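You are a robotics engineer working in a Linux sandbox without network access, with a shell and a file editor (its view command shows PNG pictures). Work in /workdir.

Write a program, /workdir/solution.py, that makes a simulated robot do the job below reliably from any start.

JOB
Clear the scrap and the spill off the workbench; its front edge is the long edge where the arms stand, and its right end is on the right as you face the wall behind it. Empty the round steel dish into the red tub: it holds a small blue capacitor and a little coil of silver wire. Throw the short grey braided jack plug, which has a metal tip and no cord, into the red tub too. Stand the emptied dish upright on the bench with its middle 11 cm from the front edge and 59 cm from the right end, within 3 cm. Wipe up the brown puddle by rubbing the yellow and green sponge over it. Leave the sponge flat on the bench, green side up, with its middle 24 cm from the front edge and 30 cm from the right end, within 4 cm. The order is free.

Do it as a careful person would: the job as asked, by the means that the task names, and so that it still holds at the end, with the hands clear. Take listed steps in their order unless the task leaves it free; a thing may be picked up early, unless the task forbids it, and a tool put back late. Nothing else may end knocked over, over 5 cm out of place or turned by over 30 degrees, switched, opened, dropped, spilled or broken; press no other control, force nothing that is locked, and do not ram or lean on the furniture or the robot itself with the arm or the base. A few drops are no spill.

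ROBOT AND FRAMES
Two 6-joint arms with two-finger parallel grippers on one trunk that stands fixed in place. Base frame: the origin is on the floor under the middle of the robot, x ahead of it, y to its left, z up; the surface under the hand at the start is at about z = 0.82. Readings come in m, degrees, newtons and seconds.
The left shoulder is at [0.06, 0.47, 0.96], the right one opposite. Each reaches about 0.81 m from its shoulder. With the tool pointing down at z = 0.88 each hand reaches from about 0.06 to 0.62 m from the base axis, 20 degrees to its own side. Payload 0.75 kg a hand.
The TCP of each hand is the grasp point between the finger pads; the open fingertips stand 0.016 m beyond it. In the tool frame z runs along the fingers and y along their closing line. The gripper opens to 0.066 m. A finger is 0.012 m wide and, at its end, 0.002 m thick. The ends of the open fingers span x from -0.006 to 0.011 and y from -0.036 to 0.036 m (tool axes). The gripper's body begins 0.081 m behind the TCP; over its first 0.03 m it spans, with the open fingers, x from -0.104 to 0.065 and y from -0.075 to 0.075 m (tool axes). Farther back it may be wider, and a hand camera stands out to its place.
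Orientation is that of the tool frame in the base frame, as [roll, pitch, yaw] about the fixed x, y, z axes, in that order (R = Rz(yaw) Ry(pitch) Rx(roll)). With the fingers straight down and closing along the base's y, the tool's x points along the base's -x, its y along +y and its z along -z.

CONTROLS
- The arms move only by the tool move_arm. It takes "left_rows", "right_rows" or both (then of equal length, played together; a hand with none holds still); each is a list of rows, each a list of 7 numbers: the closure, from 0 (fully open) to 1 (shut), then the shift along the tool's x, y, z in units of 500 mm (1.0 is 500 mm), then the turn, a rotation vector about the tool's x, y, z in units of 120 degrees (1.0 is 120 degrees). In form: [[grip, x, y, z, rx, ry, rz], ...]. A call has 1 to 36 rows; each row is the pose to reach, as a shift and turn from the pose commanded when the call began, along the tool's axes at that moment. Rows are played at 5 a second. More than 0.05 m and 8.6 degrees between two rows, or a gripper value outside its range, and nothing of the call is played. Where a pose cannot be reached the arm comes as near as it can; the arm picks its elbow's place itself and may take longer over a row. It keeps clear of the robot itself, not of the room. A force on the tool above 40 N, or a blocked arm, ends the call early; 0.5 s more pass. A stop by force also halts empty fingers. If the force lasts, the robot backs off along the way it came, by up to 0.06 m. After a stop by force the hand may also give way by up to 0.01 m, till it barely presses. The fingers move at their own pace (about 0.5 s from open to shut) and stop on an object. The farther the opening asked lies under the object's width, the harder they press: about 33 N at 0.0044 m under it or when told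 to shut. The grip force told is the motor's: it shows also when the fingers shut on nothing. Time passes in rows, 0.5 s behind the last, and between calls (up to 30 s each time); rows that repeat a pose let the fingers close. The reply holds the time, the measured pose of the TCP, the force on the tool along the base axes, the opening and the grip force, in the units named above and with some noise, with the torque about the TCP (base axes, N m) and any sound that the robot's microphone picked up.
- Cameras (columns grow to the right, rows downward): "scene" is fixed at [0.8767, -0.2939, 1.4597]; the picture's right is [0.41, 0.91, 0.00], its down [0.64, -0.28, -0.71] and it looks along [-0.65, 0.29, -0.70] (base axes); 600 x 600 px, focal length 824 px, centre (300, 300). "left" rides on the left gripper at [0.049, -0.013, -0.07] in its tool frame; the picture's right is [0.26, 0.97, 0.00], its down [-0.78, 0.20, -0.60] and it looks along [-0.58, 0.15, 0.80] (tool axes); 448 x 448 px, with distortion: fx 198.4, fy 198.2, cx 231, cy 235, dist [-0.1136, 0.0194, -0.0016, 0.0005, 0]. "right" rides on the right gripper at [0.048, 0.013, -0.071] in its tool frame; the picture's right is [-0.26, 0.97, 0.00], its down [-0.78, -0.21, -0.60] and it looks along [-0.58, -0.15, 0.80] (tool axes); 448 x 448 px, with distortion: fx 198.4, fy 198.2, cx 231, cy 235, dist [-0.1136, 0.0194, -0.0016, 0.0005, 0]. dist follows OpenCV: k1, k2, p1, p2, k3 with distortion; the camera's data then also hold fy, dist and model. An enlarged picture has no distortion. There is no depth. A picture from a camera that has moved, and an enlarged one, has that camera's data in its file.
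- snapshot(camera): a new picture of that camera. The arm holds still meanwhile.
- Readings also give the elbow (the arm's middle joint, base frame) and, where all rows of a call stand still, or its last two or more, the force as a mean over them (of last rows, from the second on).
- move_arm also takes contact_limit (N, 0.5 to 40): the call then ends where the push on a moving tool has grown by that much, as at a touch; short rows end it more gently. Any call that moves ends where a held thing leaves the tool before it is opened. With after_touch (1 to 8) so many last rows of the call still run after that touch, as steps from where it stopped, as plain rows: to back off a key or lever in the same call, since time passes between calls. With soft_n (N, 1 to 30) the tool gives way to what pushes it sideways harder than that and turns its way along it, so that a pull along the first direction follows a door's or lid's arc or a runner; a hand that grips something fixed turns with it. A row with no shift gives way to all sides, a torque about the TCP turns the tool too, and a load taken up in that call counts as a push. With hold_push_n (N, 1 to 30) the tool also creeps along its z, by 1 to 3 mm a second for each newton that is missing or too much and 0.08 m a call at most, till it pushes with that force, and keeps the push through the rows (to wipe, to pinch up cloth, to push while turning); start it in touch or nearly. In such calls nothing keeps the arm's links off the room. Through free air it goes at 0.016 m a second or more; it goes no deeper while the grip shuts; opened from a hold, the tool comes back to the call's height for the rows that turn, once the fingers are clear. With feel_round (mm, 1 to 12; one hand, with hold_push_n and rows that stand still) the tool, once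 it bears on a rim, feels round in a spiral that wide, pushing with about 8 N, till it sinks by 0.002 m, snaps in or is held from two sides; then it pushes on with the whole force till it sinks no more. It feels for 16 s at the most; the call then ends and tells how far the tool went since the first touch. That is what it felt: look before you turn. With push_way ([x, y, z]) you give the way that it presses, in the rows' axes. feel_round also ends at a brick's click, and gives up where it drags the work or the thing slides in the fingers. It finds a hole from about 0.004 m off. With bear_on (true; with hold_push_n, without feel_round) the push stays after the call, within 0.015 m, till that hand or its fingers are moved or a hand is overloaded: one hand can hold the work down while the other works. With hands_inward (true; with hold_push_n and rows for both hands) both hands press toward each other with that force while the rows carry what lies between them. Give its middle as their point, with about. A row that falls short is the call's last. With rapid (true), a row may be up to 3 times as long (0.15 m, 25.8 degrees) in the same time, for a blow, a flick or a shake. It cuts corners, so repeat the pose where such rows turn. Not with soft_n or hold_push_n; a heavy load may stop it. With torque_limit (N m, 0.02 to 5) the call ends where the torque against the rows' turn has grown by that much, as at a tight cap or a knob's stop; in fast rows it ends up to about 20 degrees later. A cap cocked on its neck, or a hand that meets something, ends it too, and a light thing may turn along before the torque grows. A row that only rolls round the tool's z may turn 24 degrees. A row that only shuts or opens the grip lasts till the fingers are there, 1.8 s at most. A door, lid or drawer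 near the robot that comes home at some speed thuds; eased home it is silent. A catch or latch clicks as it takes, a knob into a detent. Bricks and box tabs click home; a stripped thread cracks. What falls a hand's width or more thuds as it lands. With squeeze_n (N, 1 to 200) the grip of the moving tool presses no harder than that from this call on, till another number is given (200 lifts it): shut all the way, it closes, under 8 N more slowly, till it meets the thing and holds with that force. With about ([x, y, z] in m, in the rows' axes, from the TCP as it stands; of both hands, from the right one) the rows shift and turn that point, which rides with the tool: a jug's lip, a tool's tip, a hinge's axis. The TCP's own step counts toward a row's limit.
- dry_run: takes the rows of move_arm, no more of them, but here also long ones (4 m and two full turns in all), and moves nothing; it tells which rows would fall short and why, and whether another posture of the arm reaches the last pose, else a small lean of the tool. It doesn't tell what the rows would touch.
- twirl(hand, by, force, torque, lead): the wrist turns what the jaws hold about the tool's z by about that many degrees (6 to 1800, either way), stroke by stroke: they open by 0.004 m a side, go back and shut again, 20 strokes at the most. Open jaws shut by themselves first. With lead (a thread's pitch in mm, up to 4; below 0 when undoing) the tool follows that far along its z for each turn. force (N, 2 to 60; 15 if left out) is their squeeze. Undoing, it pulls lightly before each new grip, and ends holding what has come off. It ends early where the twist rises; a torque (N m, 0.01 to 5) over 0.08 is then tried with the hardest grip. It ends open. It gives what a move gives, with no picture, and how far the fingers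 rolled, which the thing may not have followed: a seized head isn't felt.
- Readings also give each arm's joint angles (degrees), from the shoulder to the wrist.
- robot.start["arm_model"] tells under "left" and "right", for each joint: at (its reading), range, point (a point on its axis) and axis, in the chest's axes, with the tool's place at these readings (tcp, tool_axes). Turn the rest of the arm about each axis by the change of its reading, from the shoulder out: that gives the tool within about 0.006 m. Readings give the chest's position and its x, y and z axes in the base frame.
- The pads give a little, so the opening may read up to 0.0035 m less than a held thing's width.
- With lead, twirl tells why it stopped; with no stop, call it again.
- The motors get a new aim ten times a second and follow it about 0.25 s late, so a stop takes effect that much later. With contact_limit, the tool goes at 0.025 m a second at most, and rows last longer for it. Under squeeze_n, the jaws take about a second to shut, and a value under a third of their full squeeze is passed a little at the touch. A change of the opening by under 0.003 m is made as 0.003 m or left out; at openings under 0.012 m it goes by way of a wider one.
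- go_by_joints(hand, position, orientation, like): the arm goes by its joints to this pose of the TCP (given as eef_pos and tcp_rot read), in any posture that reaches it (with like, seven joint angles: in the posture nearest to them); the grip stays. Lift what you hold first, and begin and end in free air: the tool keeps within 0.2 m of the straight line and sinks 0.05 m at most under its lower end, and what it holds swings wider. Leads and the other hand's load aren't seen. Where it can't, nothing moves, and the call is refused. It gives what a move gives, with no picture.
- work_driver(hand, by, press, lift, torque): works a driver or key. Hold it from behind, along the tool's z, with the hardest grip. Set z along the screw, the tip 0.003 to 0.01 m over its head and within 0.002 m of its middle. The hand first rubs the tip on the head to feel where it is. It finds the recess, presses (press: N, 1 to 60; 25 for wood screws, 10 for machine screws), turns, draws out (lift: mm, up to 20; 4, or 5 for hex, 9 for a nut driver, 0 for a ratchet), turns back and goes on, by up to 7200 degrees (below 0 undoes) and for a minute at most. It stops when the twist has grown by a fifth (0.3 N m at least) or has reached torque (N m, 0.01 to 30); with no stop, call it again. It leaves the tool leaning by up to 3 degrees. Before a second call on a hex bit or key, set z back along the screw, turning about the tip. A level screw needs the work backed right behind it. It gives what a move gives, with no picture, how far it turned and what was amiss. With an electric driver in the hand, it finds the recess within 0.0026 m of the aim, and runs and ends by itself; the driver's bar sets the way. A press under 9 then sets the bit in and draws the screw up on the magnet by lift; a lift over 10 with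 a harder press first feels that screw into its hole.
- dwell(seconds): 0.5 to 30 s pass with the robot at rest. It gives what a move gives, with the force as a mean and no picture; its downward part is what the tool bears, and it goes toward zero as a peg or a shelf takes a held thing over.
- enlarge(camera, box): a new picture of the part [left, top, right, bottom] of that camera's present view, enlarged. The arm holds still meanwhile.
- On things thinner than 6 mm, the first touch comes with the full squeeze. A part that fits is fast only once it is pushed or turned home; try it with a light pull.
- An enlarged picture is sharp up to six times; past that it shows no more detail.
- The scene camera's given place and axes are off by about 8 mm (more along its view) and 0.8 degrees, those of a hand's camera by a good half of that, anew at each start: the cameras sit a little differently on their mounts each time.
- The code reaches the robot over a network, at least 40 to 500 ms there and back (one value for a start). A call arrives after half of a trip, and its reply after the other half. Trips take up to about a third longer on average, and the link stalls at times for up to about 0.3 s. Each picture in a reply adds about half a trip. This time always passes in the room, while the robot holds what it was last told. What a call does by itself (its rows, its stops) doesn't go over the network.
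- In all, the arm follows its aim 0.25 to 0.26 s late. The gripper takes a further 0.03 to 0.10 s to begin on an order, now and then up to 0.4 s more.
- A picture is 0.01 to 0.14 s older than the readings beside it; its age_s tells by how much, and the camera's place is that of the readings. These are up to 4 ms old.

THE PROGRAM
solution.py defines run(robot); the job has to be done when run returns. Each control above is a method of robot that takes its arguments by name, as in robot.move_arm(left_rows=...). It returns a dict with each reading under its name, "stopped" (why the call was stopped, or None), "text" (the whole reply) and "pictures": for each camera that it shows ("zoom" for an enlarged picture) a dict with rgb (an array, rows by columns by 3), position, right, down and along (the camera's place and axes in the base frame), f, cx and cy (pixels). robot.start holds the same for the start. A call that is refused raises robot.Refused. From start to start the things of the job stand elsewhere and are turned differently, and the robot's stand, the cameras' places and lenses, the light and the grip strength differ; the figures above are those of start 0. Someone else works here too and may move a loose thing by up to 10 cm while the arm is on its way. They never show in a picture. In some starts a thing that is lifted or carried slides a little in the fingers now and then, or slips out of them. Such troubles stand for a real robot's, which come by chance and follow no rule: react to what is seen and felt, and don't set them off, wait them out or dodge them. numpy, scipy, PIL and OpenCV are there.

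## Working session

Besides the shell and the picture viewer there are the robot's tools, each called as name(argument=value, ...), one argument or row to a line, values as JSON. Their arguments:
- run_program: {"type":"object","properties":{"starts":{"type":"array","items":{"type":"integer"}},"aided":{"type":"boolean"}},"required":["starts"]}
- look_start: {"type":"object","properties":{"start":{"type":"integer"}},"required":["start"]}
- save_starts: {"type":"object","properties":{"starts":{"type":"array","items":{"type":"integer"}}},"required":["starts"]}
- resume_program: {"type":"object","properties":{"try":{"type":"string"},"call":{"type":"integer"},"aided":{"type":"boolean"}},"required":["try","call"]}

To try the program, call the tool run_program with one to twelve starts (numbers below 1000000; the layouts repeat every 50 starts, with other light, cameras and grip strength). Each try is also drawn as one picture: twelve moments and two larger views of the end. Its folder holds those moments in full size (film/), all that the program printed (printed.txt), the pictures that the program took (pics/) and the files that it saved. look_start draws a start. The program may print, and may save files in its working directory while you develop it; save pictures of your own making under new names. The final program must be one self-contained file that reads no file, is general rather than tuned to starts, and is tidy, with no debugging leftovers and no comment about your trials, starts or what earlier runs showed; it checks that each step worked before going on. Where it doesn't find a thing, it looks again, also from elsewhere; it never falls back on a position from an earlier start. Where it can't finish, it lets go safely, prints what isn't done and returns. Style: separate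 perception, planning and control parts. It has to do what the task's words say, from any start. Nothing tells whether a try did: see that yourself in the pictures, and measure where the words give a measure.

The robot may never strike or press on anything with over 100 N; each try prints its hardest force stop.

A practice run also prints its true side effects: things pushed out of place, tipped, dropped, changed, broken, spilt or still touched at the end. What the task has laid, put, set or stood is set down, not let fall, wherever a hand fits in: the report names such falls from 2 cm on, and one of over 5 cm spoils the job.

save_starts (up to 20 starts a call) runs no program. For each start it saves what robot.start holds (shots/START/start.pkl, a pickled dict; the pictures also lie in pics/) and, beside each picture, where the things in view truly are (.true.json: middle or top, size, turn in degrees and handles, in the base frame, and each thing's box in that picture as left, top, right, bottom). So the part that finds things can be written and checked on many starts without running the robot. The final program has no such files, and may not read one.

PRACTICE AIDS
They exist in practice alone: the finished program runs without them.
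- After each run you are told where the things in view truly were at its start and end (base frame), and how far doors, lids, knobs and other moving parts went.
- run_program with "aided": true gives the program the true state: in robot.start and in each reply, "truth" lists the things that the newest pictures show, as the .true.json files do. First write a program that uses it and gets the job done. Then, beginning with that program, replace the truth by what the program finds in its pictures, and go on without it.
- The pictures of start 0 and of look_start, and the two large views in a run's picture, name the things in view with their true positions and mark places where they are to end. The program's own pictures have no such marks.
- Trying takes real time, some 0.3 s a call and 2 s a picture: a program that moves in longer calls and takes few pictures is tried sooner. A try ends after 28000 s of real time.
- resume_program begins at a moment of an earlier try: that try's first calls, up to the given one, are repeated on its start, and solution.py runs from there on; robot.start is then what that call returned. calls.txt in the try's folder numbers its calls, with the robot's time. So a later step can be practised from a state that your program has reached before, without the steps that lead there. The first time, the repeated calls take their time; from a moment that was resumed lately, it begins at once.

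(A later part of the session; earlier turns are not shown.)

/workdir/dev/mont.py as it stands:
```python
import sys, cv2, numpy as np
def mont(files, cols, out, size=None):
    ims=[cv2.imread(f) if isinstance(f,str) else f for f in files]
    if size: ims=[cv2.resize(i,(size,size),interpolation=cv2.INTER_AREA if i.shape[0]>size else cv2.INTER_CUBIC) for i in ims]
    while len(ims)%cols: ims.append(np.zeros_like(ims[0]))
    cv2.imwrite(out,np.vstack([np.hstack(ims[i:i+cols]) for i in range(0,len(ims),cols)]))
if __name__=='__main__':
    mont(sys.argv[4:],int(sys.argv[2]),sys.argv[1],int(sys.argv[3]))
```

run_program(
  starts=[1330,1331,1332,1333,1334,1335,1336,1337,1338,1339],
)

```text
start 1330: the program ran to its end; ended at 802 s after 404 calls; force stops 0; side effects: none; picture: runs/043_start1330/film.png
truly, at the start (base frame, m): blue capacitor middle [0.547, -0.074, 0.83], turned -90.0 degrees; red battery recycling tub middle [0.517, 0.228, 0.847], turned 164.0 degrees; tinned wire coil middle [0.515, -0.08, 0.827], turned -90.0 degrees; braided jack plug middle [0.431, 0.3, 0.824], turned 113.0 degrees; steel dish middle [0.53, -0.08, 0.834], turned -90.0 degrees; sponge middle [0.35, -0.171, 0.836]; bench cleaner bottle middle [0.6, -0.42, 0.932], turned -90.0 degrees; bench cleaner bottle trigger middle [0.6, -0.389, 1.0], turned to -0.0 degrees (shut 0.0, open 20.0)
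truly, at the end (base frame, m): blue capacitor middle [0.457, 0.187, 0.826], turned 174.0 degrees; red battery recycling tub middle [0.517, 0.228, 0.847], turned 164.0 degrees; tinned wire coil middle [0.496, 0.22, 0.825], turned 133.0 degrees; braided jack plug middle [0.522, 0.226, 0.826], turned 152.0 degrees; steel dish middle [0.4, 0.099, 0.834], turned -22.0 degrees; sponge middle [0.531, -0.19, 0.836]; microfibre cloth middle [0.418, -0.332, 0.823], its own corners [[0.325, -0.234, 0.823], [0.319, -0.42, 0.823], [0.505, -0.427, 0.823], [0.511, -0.241, 0.823]], 100% lying open; bench cleaner bottle trigger middle [0.6, -0.389, 1.0], turned to -0.0 degrees (shut 0.0, open 20.0); bench cleaner bottle middle [0.6, -0.42, 0.932], turned -90.0 degrees
truly, parts that move: bench cleaner bottle trigger turns from 0 (shut) to 20 (open) degrees: -0 at the start, -0 to -0 on the way, -0 at the end
gather_capacitor: the capacitor has been moved
gather_capacitor: the capacitor has been moved
gather_capacitor: the capacitor has been moved
gather_capacitor: the capacitor has been moved
gather_capacitor: the capacitor has been moved
gather_capacitor: the capacitor has been moved
Not done: the capacitor is not seen in the tub.

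start 1331: the program ran to its end; ended at 431 s after 157 calls; force stops 0; side effects: none; picture: runs/043_start1331/film.png
truly, at the start (base frame, m): blue capacitor middle [0.547, -0.074, 0.83], turned -90.0 degrees; red battery recycling tub middle [0.512, 0.105, 0.847], turned 179.0 degrees; tinned wire coil middle [0.515, -0.08, 0.827], turned -90.0 degrees; braided jack plug middle [0.347, 0.166, 0.824], turned -88.0 degrees; steel dish middle [0.53, -0.08, 0.834], turned -90.0 degrees; workbench front strip top [0.415, 0.4, 0.82], turned -90.0 degrees; sponge middle [0.497, -0.172, 0.836]; microfibre cloth middle [0.418, -0.332, 0.823], its own corners [[0.325, -0.234, 0.823], [0.319, -0.42, 0.823], [0.505, -0.427, 0.823], [0.511, -0.241, 0.823]], 100% lying open; green filter board middle [0.65, -0.03, 0.826], turned -82.0 degrees; bench cleaner bottle middle [0.6, -0.42, 0.932], turned -90.0 degrees; battery pack middle [0.655, 0.293, 0.829], turned -89.0 degrees; back cover middle [0.66, 0.284, 0.824], turned -89.0 degrees; flux pen middle [0.692, -0.133, 0.826], turned 0.0 degrees; flux pen's cap middle [0.692, -0.181, 0.826], turned 0.0 degrees; flux brush middle [0.631, -0.32, 0.828], turned -10.0 degrees
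truly, at the end (base frame, m): blue capacitor middle [0.519, 0.137, 0.828], turned 173.0 degrees; red battery recycling tub middle [0.513, 0.105, 0.847], turned 179.0 degrees; tinned wire coil middle [0.535, 0.104, 0.825], turned 22.0 degrees; braided jack plug middle [0.519, 0.097, 0.826], turned -28.0 degrees; steel dish middle [0.401, 0.096, 0.834], turned -59.0 degrees; workbench front strip top [0.415, 0.4, 0.82], turned -90.0 degrees; sponge middle [0.525, -0.192, 0.836]; microfibre cloth middle [0.418, -0.332, 0.823], its own corners [[0.325, -0.234, 0.823], [0.319, -0.42, 0.823], [0.505, -0.427, 0.823], [0.511, -0.241, 0.823]], 100% lying open; bench cleaner bottle trigger middle [0.6, -0.389, 1.0], turned to -0.0 degrees (shut 0.0, open 20.0); bench cleaner bottle middle [0.6, -0.42, 0.932], turned -90.0 degrees; white battery wire middle [0.632, 0.366, 0.842]; black battery wire middle [0.634, 0.366, 0.843]
truly, parts that move: bench cleaner bottle trigger turns from 0 (shut) to 20 (open) degrees: -0 at the start, -0 to -0 on the way, -0 at the end; temperature dial turns from -135 (shut) to 135 (open) degrees: -45 at the start, -45 to -45 on the way, -45 at the end
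Done.

start 1332: the program ran to its end; ended at 318 s after 138 calls; force stops 0; side effects: none; picture: runs/043_start1332/film.png
truly, at the start (base frame, m): blue capacitor middle [0.447, -0.074, 0.83], turned -90.0 degrees; red battery recycling tub middle [0.426, 0.107, 0.847], turned -170.0 degrees; tinned wire coil middle [0.415, -0.08, 0.827], turned -90.0 degrees; braided jack plug middle [0.369, 0.18, 0.824], turned -167.0 degrees; steel dish middle [0.43, -0.08, 0.834], turned -90.0 degrees; workbench front strip top [0.315, 0.4, 0.82], turned -90.0 degrees; sponge middle [0.294, -0.173, 0.836]; microfibre cloth middle [0.318, -0.332, 0.823], its own corners [[0.225, -0.235, 0.823], [0.219, -0.42, 0.823], [0.405, -0.427, 0.823], [0.411, -0.241, 0.823]], 100% lying open; bench cleaner bottle middle [0.5, -0.42, 0.932], turned -90.0 degrees; flux brush middle [0.531, -0.32, 0.828], turned -10.0 degrees; flux pen's cap middle [0.592, -0.181, 0.826], turned 0.0 degrees; soldering iron middle [0.686, -0.2, 0.9], turned 0.0 degrees; flux pen middle [0.592, -0.134, 0.826], turned 0.0 degrees; green filter board middle [0.55, -0.03, 0.826], turned -82.0 degrees; soldering iron's cord middle [0.692, -0.217, 0.845]; solder reel middle [0.678, -0.117, 0.834], turned -90.0 degrees
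truly, at the end (base frame, m): blue capacitor middle [0.451, 0.137, 0.828], turned -111.0 degrees; red battery recycling tub middle [0.426, 0.107, 0.847], turned -170.0 degrees; tinned wire coil middle [0.448, 0.084, 0.825], turned 116.0 degrees; braided jack plug middle [0.451, 0.103, 0.826], turned 116.0 degrees; steel dish middle [0.302, 0.099, 0.834], turned -43.0 degrees; sponge middle [0.426, -0.188, 0.836]; bench cleaner bottle trigger middle [0.5, -0.389, 1.0], turned to -0.0 degrees (shut 0.0, open 20.0); microfibre cloth middle [0.318, -0.332, 0.823], its own corners [[0.225, -0.235, 0.823], [0.219, -0.42, 0.823], [0.405, -0.427, 0.823], [0.411, -0.241, 0.823]], 100% lying open; bench cleaner bottle middle [0.5, -0.42, 0.932], turned -90.0 degrees; white battery wire middle [0.532, 0.366, 0.842]; black battery wire middle [0.534, 0.366, 0.843]; open radio middle [0.56, 0.456, 0.845], turned -90.0 degrees; flux brush middle [0.531, -0.32, 0.828], turned -10.0 degrees; battery pack middle [0.556, 0.292, 0.829], turned -89.0 degrees; back cover middle [0.56, 0.284, 0.824], turned -89.0 degrees; silicone work mat middle [0.618, 0.392, 0.822], turned -87.0 degrees
truly, parts that move: bench cleaner bottle trigger turns from 0 (shut) to 20 (open) degrees: -0 at the start, -0 to -0 on the way, -0 at the end
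Done.

start 1333: the program ran to its end; ended at 337 s after 134 calls; force stops 0; side effects: none; picture: runs/043_start1333/film.png
truly, at the start (base frame, m): blue capacitor middle [0.497, -0.074, 0.83], turned -90.0 degrees; red battery recycling tub middle [0.469, 0.156, 0.847], turned -113.0 degrees; tinned wire coil middle [0.465, -0.08, 0.827], turned -90.0 degrees; braided jack plug middle [0.374, 0.281, 0.824], turned -102.0 degrees; steel dish middle [0.48, -0.08, 0.834], turned -90.0 degrees; workbench front strip top [0.365, 0.4, 0.82], turned -90.0 degrees; sponge middle [0.276, -0.156, 0.836]; microfibre cloth middle [0.368, -0.332, 0.823], its own corners [[0.275, -0.235, 0.823], [0.269, -0.42, 0.823], [0.455, -0.427, 0.823], [0.461, -0.241, 0.823]], 100% lying open; battery pack middle [0.606, 0.292, 0.829], turned -89.0 degrees; back cover middle [0.61, 0.284, 0.824], turned -89.0 degrees; bench cleaner bottle middle [0.55, -0.42, 0.932], turned -90.0 degrees; green filter board middle [0.6, -0.03, 0.826], turned -82.0 degrees; flux pen's cap middle [0.642, -0.181, 0.826], turned 0.0 degrees; flux pen middle [0.642, -0.134, 0.826], turned 0.0 degrees; flux brush middle [0.581, -0.32, 0.828], turned -10.0 degrees; small hex driver middle [0.693, 0.128, 0.826], turned -154.0 degrees
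truly, at the end (base frame, m): blue capacitor middle [0.466, 0.164, 0.838], turned -104.0 degrees; red battery recycling tub middle [0.469, 0.156, 0.847], turned -113.0 degrees; tinned wire coil middle [0.493, 0.178, 0.825], turned -167.0 degrees; braided jack plug middle [0.465, 0.147, 0.826], turned -13.0 degrees; steel dish middle [0.352, 0.099, 0.834], turned -41.0 degrees; workbench front strip top [0.365, 0.4, 0.82], turned -90.0 degrees; sponge middle [0.477, -0.192, 0.836]; bench cleaner bottle trigger middle [0.55, -0.389, 1.0], turned to -0.0 degrees (shut 0.0, open 20.0); microfibre cloth middle [0.368, -0.332, 0.823], its own corners [[0.275, -0.235, 0.823], [0.269, -0.42, 0.823], [0.455, -0.427, 0.823], [0.461, -0.241, 0.823]], 100% lying open; bench cleaner bottle middle [0.55, -0.42, 0.932], turned -90.0 degrees; white battery wire middle [0.582, 0.366, 0.842]; black battery wire middle [0.584, 0.366, 0.843]; open radio middle [0.61, 0.456, 0.845], turned -90.0 degrees; flux brush middle [0.581, -0.32, 0.828], turned -10.0 degrees; battery pack middle [0.606, 0.292, 0.829], turned -89.0 degrees
truly, parts that move: bench cleaner bottle trigger turns from 0 (shut) to 20 (open) degrees: -0 at the start, -0 to -0 on the way, -0 at the end; soldering station switch turns from -12 (shut) to 12 (open) degrees: -12 at the start, -12 to -12 on the way, -12 at the end
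Done.

start 1334: the program ran to its end; ended at 327 s after 134 calls; force stops 0; side effects: none; picture: runs/043_start1334/film.png
truly, at the start (base frame, m): blue capacitor middle [0.497, -0.074, 0.83], turned -90.0 degrees; red battery recycling tub middle [0.476, 0.103, 0.847], turned -59.0 degrees; tinned wire coil middle [0.465, -0.08, 0.827], turned -90.0 degrees; braided jack plug middle [0.386, 0.149, 0.824], turned 120.0 degrees; steel dish middle [0.48, -0.08, 0.834], turned -90.0 degrees; workbench front strip top [0.365, 0.4, 0.82], turned -90.0 degrees; sponge middle [0.286, -0.162, 0.836]; microfibre cloth middle [0.368, -0.332, 0.823], its own corners [[0.275, -0.234, 0.823], [0.269, -0.42, 0.823], [0.455, -0.427, 0.823], [0.461, -0.241, 0.823]], 100% lying open; bench cleaner bottle trigger middle [0.55, -0.389, 1.0], turned to -0.0 degrees (shut 0.0, open 20.0); bench cleaner bottle middle [0.55, -0.42, 0.932], turned -90.0 degrees; green filter board middle [0.6, -0.03, 0.826], turned -82.0 degrees; flux pen's cap middle [0.642, -0.181, 0.826], turned 0.0 degrees; flux brush middle [0.581, -0.32, 0.828], turned -10.0 degrees; flux pen middle [0.642, -0.133, 0.826], turned 0.0 degrees; soldering iron middle [0.736, -0.2, 0.9], turned 0.0 degrees; battery pack middle [0.605, 0.293, 0.829], turned -89.0 degrees
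truly, at the end (base frame, m): blue capacitor middle [0.485, 0.096, 0.828], turned 96.0 degrees; red battery recycling tub middle [0.477, 0.103, 0.847], turned -59.0 degrees; tinned wire coil middle [0.505, 0.111, 0.829], turned -157.0 degrees; braided jack plug middle [0.473, 0.106, 0.826], turned 99.0 degrees; steel dish middle [0.35, 0.099, 0.834], turned -42.0 degrees; workbench front strip top [0.365, 0.4, 0.82], turned -90.0 degrees; sponge middle [0.483, -0.191, 0.836]; bench cleaner bottle trigger middle [0.55, -0.389, 1.0], turned to -0.0 degrees (shut 0.0, open 20.0); microfibre cloth middle [0.368, -0.332, 0.823], its own corners [[0.275, -0.234, 0.823], [0.269, -0.42, 0.823], [0.455, -0.427, 0.823], [0.461, -0.241, 0.823]], 100% lying open; bench cleaner bottle middle [0.55, -0.42, 0.932], turned -90.0 degrees; white battery wire middle [0.582, 0.366, 0.842]; black battery wire middle [0.584, 0.366, 0.843]; open radio middle [0.61, 0.456, 0.845], turned -90.0 degrees; flux brush middle [0.581, -0.32, 0.828], turned -10.0 degrees
truly, parts that move: bench cleaner bottle trigger turns from 0 (shut) to 20 (open) degrees: -0 at the start, -0 to -0 on the way, -0 at the end
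Done.

start 1335: the program ran to its end; ended at 325 s after 135 calls; force stops 0; side effects: none; picture: runs/043_start1335/film.png
truly, at the start (base frame, m): blue capacitor middle [0.497, -0.124, 0.83], turned -90.0 degrees; red battery recycling tub middle [0.473, 0.004, 0.847], turned 1.0 degrees; tinned wire coil middle [0.465, -0.13, 0.827], turned -90.0 degrees; braided jack plug middle [0.362, 0.18, 0.824], turned -33.0 degrees; steel dish middle [0.48, -0.13, 0.834], turned -90.0 degrees; workbench front strip top [0.365, 0.35, 0.82], turned -90.0 degrees; sponge middle [0.361, -0.222, 0.836]; microfibre cloth middle [0.368, -0.382, 0.823], its own corners [[0.275, -0.284, 0.823], [0.269, -0.47, 0.823], [0.455, -0.477, 0.823], [0.461, -0.291, 0.823]], 100% lying open; green filter board middle [0.6, -0.08, 0.826], turned -82.0 degrees; flux pen middle [0.642, -0.183, 0.826], turned 0.0 degrees; flux pen's cap middle [0.642, -0.231, 0.826], turned 0.0 degrees; bench cleaner bottle middle [0.55, -0.47, 0.932], turned -90.0 degrees; flux brush middle [0.581, -0.37, 0.828], turned -10.0 degrees; battery pack middle [0.605, 0.243, 0.829], turned -89.0 degrees; back cover middle [0.61, 0.234, 0.824], turned -89.0 degrees; soldering iron middle [0.736, -0.25, 0.9], turned 0.0 degrees
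truly, at the end (base frame, m): blue capacitor middle [0.465, -0.001, 0.828], turned -66.0 degrees; red battery recycling tub middle [0.473, 0.004, 0.847], turned 1.0 degrees; tinned wire coil middle [0.477, -0.031, 0.825], turned -177.0 degrees; braided jack plug middle [0.494, -0.006, 0.826], turned -30.0 degrees; steel dish middle [0.351, 0.049, 0.834], turned -37.0 degrees; workbench front strip top [0.365, 0.35, 0.82], turned -90.0 degrees; sponge middle [0.485, -0.241, 0.836]; microfibre cloth middle [0.368, -0.382, 0.823], its own corners [[0.275, -0.284, 0.823], [0.269, -0.47, 0.823], [0.455, -0.477, 0.823], [0.461, -0.291, 0.823]], 100% lying open; bench cleaner bottle trigger middle [0.55, -0.439, 1.0], turned to -0.0 degrees (shut 0.0, open 20.0); bench cleaner bottle middle [0.55, -0.47, 0.932], turned -90.0 degrees; white battery wire middle [0.582, 0.316, 0.842]; black battery wire middle [0.584, 0.316, 0.843]; open radio middle [0.61, 0.406, 0.845], turned -90.0 degrees; flux brush middle [0.581, -0.37, 0.828], turned -10.0 degrees
truly, parts that move: bench cleaner bottle trigger turns from 0 (shut) to 20 (open) degrees: -0 at the start, -0 to -0 on the way, -0 at the end
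Done.

start 1336: the program ran to its end; ended at 306 s after 136 calls; force stops 0; side effects: none; picture: runs/043_start1336/film.png
truly, at the start (base frame, m): blue capacitor middle [0.447, -0.024, 0.83], turned -90.0 degrees; red battery recycling tub middle [0.4, 0.109, 0.847], turned -177.0 degrees; tinned wire coil middle [0.415, -0.03, 0.827], turned -90.0 degrees; braided jack plug middle [0.332, 0.291, 0.824], turned 122.0 degrees; steel dish middle [0.43, -0.03, 0.834], turned -90.0 degrees; workbench front strip top [0.315, 0.45, 0.82], turned -90.0 degrees; sponge middle [0.295, -0.109, 0.836]; microfibre cloth middle [0.318, -0.282, 0.823], its own corners [[0.225, -0.185, 0.823], [0.219, -0.37, 0.823], [0.405, -0.377, 0.823], [0.411, -0.191, 0.823]], 100% lying open; green filter board middle [0.55, 0.02, 0.826], turned -82.0 degrees; small hex driver middle [0.643, 0.178, 0.826], turned -154.0 degrees; battery pack middle [0.556, 0.342, 0.829], turned -89.0 degrees; back cover middle [0.56, 0.334, 0.824], turned -89.0 degrees; precision screwdriver middle [0.635, 0.234, 0.825], turned -131.0 degrees; bench cleaner bottle middle [0.5, -0.37, 0.932], turned -90.0 degrees; flux pen middle [0.592, -0.084, 0.826], turned 0.0 degrees; flux pen's cap middle [0.592, -0.131, 0.826], turned 0.0 degrees
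truly, at the end (base frame, m): blue capacitor middle [0.422, 0.089, 0.828], turned -46.0 degrees; red battery recycling tub middle [0.4, 0.109, 0.847], turned -177.0 degrees; tinned wire coil middle [0.38, 0.124, 0.825], turned 173.0 degrees; braided jack plug middle [0.399, 0.113, 0.826], turned 101.0 degrees; steel dish middle [0.296, 0.15, 0.834], turned -82.0 degrees; workbench front strip top [0.315, 0.45, 0.82], turned -90.0 degrees; sponge middle [0.428, -0.141, 0.836]; bench cleaner bottle trigger middle [0.5, -0.339, 1.0], turned to -0.0 degrees (shut 0.0, open 20.0); bench cleaner bottle middle [0.5, -0.37, 0.932], turned -90.0 degrees; microfibre cloth middle [0.318, -0.282, 0.823], its own corners [[0.225, -0.185, 0.823], [0.219, -0.37, 0.823], [0.405, -0.377, 0.823], [0.411, -0.191, 0.823]], 100% lying open; battery pack middle [0.556, 0.342, 0.829], turned -89.0 degrees; back cover middle [0.56, 0.334, 0.824], turned -89.0 degrees; flux brush middle [0.531, -0.27, 0.828], turned -10.0 degrees; silicone work mat middle [0.618, 0.442, 0.822], turned -87.0 degrees
truly, parts that move: bench cleaner bottle trigger turns from 0 (shut) to 20 (open) degrees: -0 at the start, -0 to -0 on the way, -0 at the end
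Done.

start 1337: the program ran to its end; ended at 391 s after 158 calls; force stops 0; side effects: none; picture: runs/043_start1337/film.png
truly, at the start (base frame, m): blue capacitor middle [0.547, -0.124, 0.83], turned -90.0 degrees; red battery recycling tub middle [0.534, 0.028, 0.847], turned 64.0 degrees; tinned wire coil middle [0.515, -0.13, 0.827], turned -90.0 degrees; braided jack plug middle [0.525, 0.173, 0.824], turned 4.0 degrees; steel dish middle [0.53, -0.13, 0.834], turned -90.0 degrees; sponge middle [0.37, -0.209, 0.836]; microfibre cloth middle [0.418, -0.382, 0.823], its own corners [[0.325, -0.285, 0.823], [0.319, -0.47, 0.823], [0.505, -0.477, 0.823], [0.511, -0.291, 0.823]], 100% lying open; bench cleaner bottle trigger middle [0.6, -0.439, 1.0], turned to -0.0 degrees (shut 0.0, open 20.0); bench cleaner bottle middle [0.6, -0.47, 0.932], turned -90.0 degrees; flux brush middle [0.631, -0.37, 0.828], turned -10.0 degrees; flux pen's cap middle [0.692, -0.231, 0.826], turned 0.0 degrees; flux pen middle [0.692, -0.184, 0.826], turned 0.0 degrees; green filter board middle [0.65, -0.08, 0.826], turned -82.0 degrees; soldering iron middle [0.786, -0.25, 0.9], turned 0.0 degrees
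truly, at the end (base frame, m): blue capacitor middle [0.515, 0.001, 0.828], turned 161.0 degrees; red battery recycling tub middle [0.534, 0.028, 0.847], turned 64.0 degrees; tinned wire coil middle [0.519, 0.071, 0.83], turned 78.0 degrees; braided jack plug middle [0.534, 0.021, 0.826], turned -17.0 degrees; steel dish middle [0.4, 0.048, 0.834], turned -63.0 degrees; workbench front strip top [0.415, 0.35, 0.82], turned -90.0 degrees; sponge middle [0.526, -0.239, 0.836]; microfibre cloth middle [0.418, -0.382, 0.823], its own corners [[0.325, -0.285, 0.823], [0.319, -0.47, 0.823], [0.505, -0.477, 0.823], [0.511, -0.291, 0.823]], 100% lying open; bench cleaner bottle trigger middle [0.6, -0.439, 1.0], turned to -0.0 degrees (shut 0.0, open 20.0); bench cleaner bottle middle [0.6, -0.47, 0.932], turned -90.0 degrees
truly, parts that move: bench cleaner bottle trigger turns from 0 (shut) to 20 (open) degrees: -0 at the start, -0 to -0 on the way, -0 at the end
Done.

start 1338: the program ran to its end; ended at 783 s after 323 calls; force stops 0; side effects: none; picture: runs/043_start1338/film.png
truly, at the start (base frame, m): blue capacitor middle [0.497, -0.074, 0.83], turned -90.0 degrees; red battery recycling tub middle [0.464, 0.052, 0.847], turned 83.0 degrees; tinned wire coil middle [0.465, -0.08, 0.827], turned -90.0 degrees; braided jack plug middle [0.36, 0.289, 0.824], turned -106.0 degrees; steel dish middle [0.48, -0.08, 0.834], turned -90.0 degrees; workbench front strip top [0.365, 0.4, 0.82], turned -90.0 degrees; sponge middle [0.301, -0.163, 0.836]; microfibre cloth middle [0.368, -0.332, 0.823], its own corners [[0.275, -0.235, 0.823], [0.269, -0.42, 0.823], [0.455, -0.427, 0.823], [0.461, -0.241, 0.823]], 100% lying open; bench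 cleaner bottle trigger middle [0.55, -0.389, 1.0], turned to -0.0 degrees (shut 0.0, open 20.0); green filter board middle [0.6, -0.03, 0.826], turned -82.0 degrees; flux pen middle [0.642, -0.134, 0.826], turned 0.0 degrees; flux pen's cap middle [0.642, -0.181, 0.826], turned 0.0 degrees; bench cleaner bottle middle [0.55, -0.42, 0.932], turned -90.0 degrees; flux brush middle [0.581, -0.32, 0.828], turned -10.0 degrees; soldering iron middle [0.736, -0.2, 0.9], turned 0.0 degrees
truly, at the end (base frame, m): blue capacitor middle [0.482, 0.076, 0.828], turned 134.0 degrees; red battery recycling tub middle [0.464, 0.052, 0.847], turned 83.0 degrees; tinned wire coil middle [0.479, 0.057, 0.825], turned 10.0 degrees; braided jack plug middle [0.46, 0.035, 0.826], turned -42.0 degrees; steel dish middle [0.354, 0.099, 0.834], turned -38.0 degrees; workbench front strip top [0.365, 0.4, 0.82], turned -90.0 degrees; sponge middle [0.483, -0.191, 0.836]; bench cleaner bottle trigger middle [0.55, -0.389, 1.0], turned to -0.0 degrees (shut 0.0, open 20.0); microfibre cloth middle [0.368, -0.332, 0.823], its own corners [[0.275, -0.235, 0.823], [0.269, -0.42, 0.823], [0.455, -0.427, 0.823], [0.461, -0.241, 0.823]], 100% lying open; bench cleaner bottle middle [0.55, -0.42, 0.932], turned -90.0 degrees; open radio middle [0.61, 0.456, 0.845], turned -90.0 degrees; flux brush middle [0.581, -0.32, 0.828], turned -10.0 degrees; battery pack middle [0.606, 0.292, 0.829], turned -89.0 degrees
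truly, parts that move: bench cleaner bottle trigger turns from 0 (shut) to 20 (open) degrees: -0 at the start, -0 to -0 on the way, -0 at the end
Done.

start 1339: the program ran to its end; ended at 353 s after 134 calls; force stops 0; side effects: none; picture: runs/043_start1339/film.png
truly, at the start (base frame, m): blue capacitor middle [0.497, -0.074, 0.83], turned -90.0 degrees; red battery recycling tub middle [0.475, 0.064, 0.847], turned -135.0 degrees; tinned wire coil middle [0.465, -0.08, 0.827], turned -90.0 degrees; braided jack plug middle [0.339, 0.209, 0.824], turned -89.0 degrees; steel dish middle [0.48, -0.08, 0.834], turned -90.0 degrees; workbench front strip top [0.365, 0.4, 0.82], turned -90.0 degrees; sponge middle [0.287, -0.171, 0.836]; microfibre cloth middle [0.368, -0.332, 0.823], its own corners [[0.275, -0.234, 0.823], [0.269, -0.42, 0.823], [0.455, -0.427, 0.823], [0.461, -0.241, 0.823]], 100% lying open; bench cleaner bottle trigger middle [0.55, -0.389, 1.0], turned to -0.0 degrees (shut 0.0, open 20.0); green filter board middle [0.6, -0.03, 0.826], turned -82.0 degrees; flux pen middle [0.642, -0.133, 0.826], turned 0.0 degrees; bench cleaner bottle middle [0.55, -0.42, 0.932], turned -90.0 degrees; flux pen's cap middle [0.642, -0.181, 0.826], turned 0.0 degrees; flux brush middle [0.581, -0.32, 0.828], turned -10.0 degrees; soldering iron middle [0.736, -0.2, 0.9], turned 0.0 degrees
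truly, at the end (base frame, m): blue capacitor middle [0.506, 0.084, 0.828], turned 154.0 degrees; red battery recycling tub middle [0.475, 0.064, 0.847], turned -135.0 degrees; tinned wire coil middle [0.495, 0.067, 0.829], turned 58.0 degrees; braided jack plug middle [0.473, 0.043, 0.826], turned -65.0 degrees; steel dish middle [0.344, 0.102, 0.834], turned -49.0 degrees; workbench front strip top [0.365, 0.4, 0.82], turned -90.0 degrees; sponge middle [0.478, -0.191, 0.836]; bench cleaner bottle trigger middle [0.55, -0.389, 1.0], turned to -0.0 degrees (shut 0.0, open 20.0); microfibre cloth middle [0.368, -0.332, 0.823], its own corners [[0.275, -0.234, 0.823], [0.269, -0.42, 0.823], [0.455, -0.427, 0.823], [0.461, -0.241, 0.823]], 100% lying open; bench cleaner bottle middle [0.55, -0.42, 0.932], turned -90.0 degrees; open radio middle [0.61, 0.456, 0.845], turned -90.0 degrees; flux brush middle [0.581, -0.32, 0.828], turned -10.0 degrees
truly, parts that move: bench cleaner bottle trigger turns from 0 (shut) to 20 (open) degrees: -0 at the start, -0 to -0 on the way, -0 at the end
Done.
```

```bash
cd /workdir; for s in 1330 1338; do ls runs/043_start$s/pics | grep png | sed 's/.png//; s/_\(.\).*/\1/' | tr '\n' ' '; echo; done; cat > dev/pm.py <<'EOF'
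import sys,glob,cv2,os
sys.path.insert(0,'/workdir/dev')
from mont import mont
run,a,b=sys.argv[1],int(sys.argv[2]),int(sys.argv[3]); cols=int(sys.argv[4]) if len(sys.argv)>4 else 5; size=int(sys.argv[5]) if len(sys.argv)>5 else 300
fs=[f for f in sorted(glob.glob('/workdir/runs/*%s/pics/*.png'%run)) if a<=int(os.path.basename(f)[:3])<=b]
ims=[]
for f in fs:
    im=cv2.resize(cv2.imread(f),(size,size),interpolation=cv2.INTER_AREA); im=(255*(im/255.)**0.75).astype('uint8'); cv2.putText(im,os.path.basename(f)[:-4],(4,16),0,0.5,(0,255,255),1); ims.append(im)
mont(ims,cols,'/workdir/dev/m1.png')
EOF
python -B dev/pm.py 043_start1330 106 180 6 260
```

```text
000l 000r 000s 005r 007r 009r 013l 015l 018s 019s 020s 021z 022s 023s 024z 027l 030l 034l 039l 040l 050l 053l 054z 060s 061z 062s 063s 064z 065s 066z 070r 072r 075r 078r 082r 091s 092z 096l 098l 100l 104l 106l 107s 108l 112l 115l 117l 119l 122l 123l 125l 134l 136l 137z 139l 141l 142z 146s 147z 151l 154l 155z 157l 159l 160z 163s 164z 165s 166s 167z 170l 176s 177z 181l 183l 184z 187l 189l 190z 193s 194z 195s 196s 197z 200l 205s 206z 210l 212l 213z 216l 218l 219z 222s 223z 224s 225s 226z 229l 234s 235z 239l 241l 242z 244l 246l 248z 251s 252z 253z 254z 255z 256z 257z 259r 261r 265l 268l 270l 272l 273z 276s 277s 278z 279z 280z 281z 284l 286l 289l 293l 296l 300l 301l 309l 311l 312z 316s 317z 318s 321r 324r 327r 334r 341r 344r 353s 354z 358l 360l 361z 363l 365l 366z 369s 370z 371s 372s 373z 376l 381s 382z 386l 388l 389z 391l 393l 394z 397s 398z 399s 400s 401z 404l 409s 410z 414l 416l 417z 419l 421l 422z 425s 426z 427s 428s 429z 432l 437s 438z 
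000l 000r 000s 003r 006r 008r 012l 014l 017s 018s 019s 020z 024r 027r 028z 032s 033s 034z 037l 039l 043l 050l 051l 061l 063l 065z 069s 070z 074r 076r 077z 081s 082s 083z 087r 089r 092r 095r 099r 100s 101r 106r 108r 110r 113r 116r 117r 120r 130l 133l 134z 136l 138l 139z 143s 144z 147r 149r 150z 156l 158l 159z 162l 164l 165z 168s 169z 170s 171s 172z 175r 177r 180r 185r 186r 197l 199l 200z 204s 205z 208r 210r 211z 217l 219l 220z 222l 224l 225z 229s 230z 231z 232z 233z 234z 235z 236z 238r 240r 245l 247l 248z 250l 252l 258r 260r 263s 264s 265z 266z 267z 270r 272r 275r 278r 282r 287r 288r 299l 301l 302z 305s 306z 309r 311r 312z 315s 319r 321r 325r 331r 338r 342r 353s 354z 357r 359r 360z 
```

View /workdir/dev/m1.png

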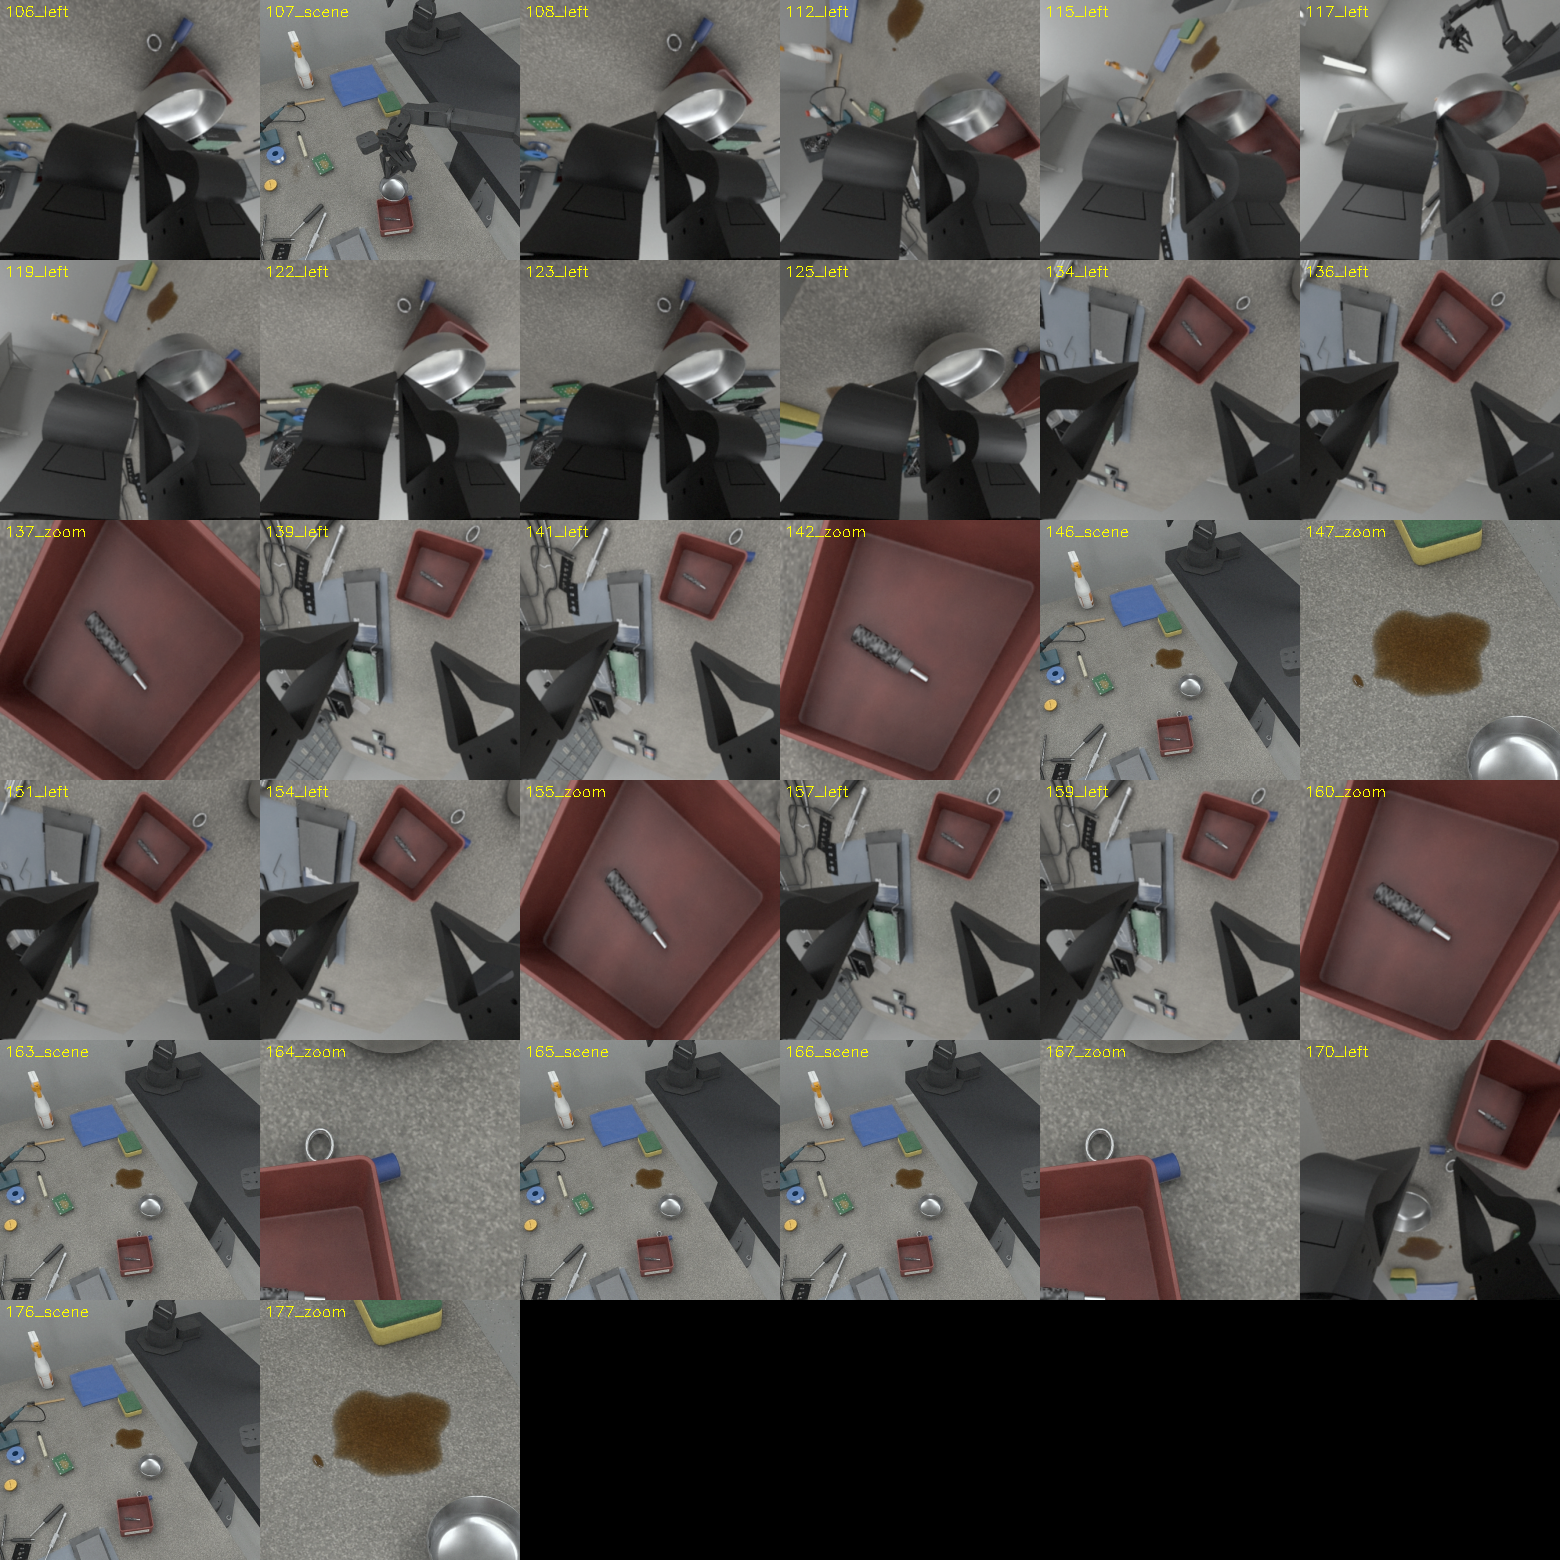

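```bash
cd /workdir; python -B dev/pm.py 043_start1330 65 108 5 310; sed -n 52,86p runs/043_start1330/calls.txt | tr '\n' ';'
```

```text
52 114.8 s enlarge;53 117.9 s snapshot;54 118.5 s enlarge;55 124.4 s move_arm;56 127.8 s move_arm;57 127.8 s snapshot;58 130.7 s move_arm;59 130.8 s snapshot;60 134.0 s move_arm;61 134.1 s snapshot;62 136.4 s move_arm;63 138.4 s move_arm;64 138.4 s snapshot;65 144.6 s move_arm;66 147.2 s move_arm;67 147.2 s snapshot;68 150.3 s move_arm;69 152.4 s move_arm;70 155.6 s move_arm;71 157.0 s move_arm;72 162.1 s move_arm;73 166.3 s move_arm;74 166.3 s snapshot;75 167.1 s enlarge;76 174.5 s move_arm;77 176.2 s move_arm;78 176.3 s snapshot;79 179.4 s move_arm;80 179.4 s snapshot;81 182.9 s move_arm;82 182.9 s snapshot;83 185.4 s move_arm;84 187.4 s move_arm;85 187.4 s snapshot;86 193.5 s move_arm;
```

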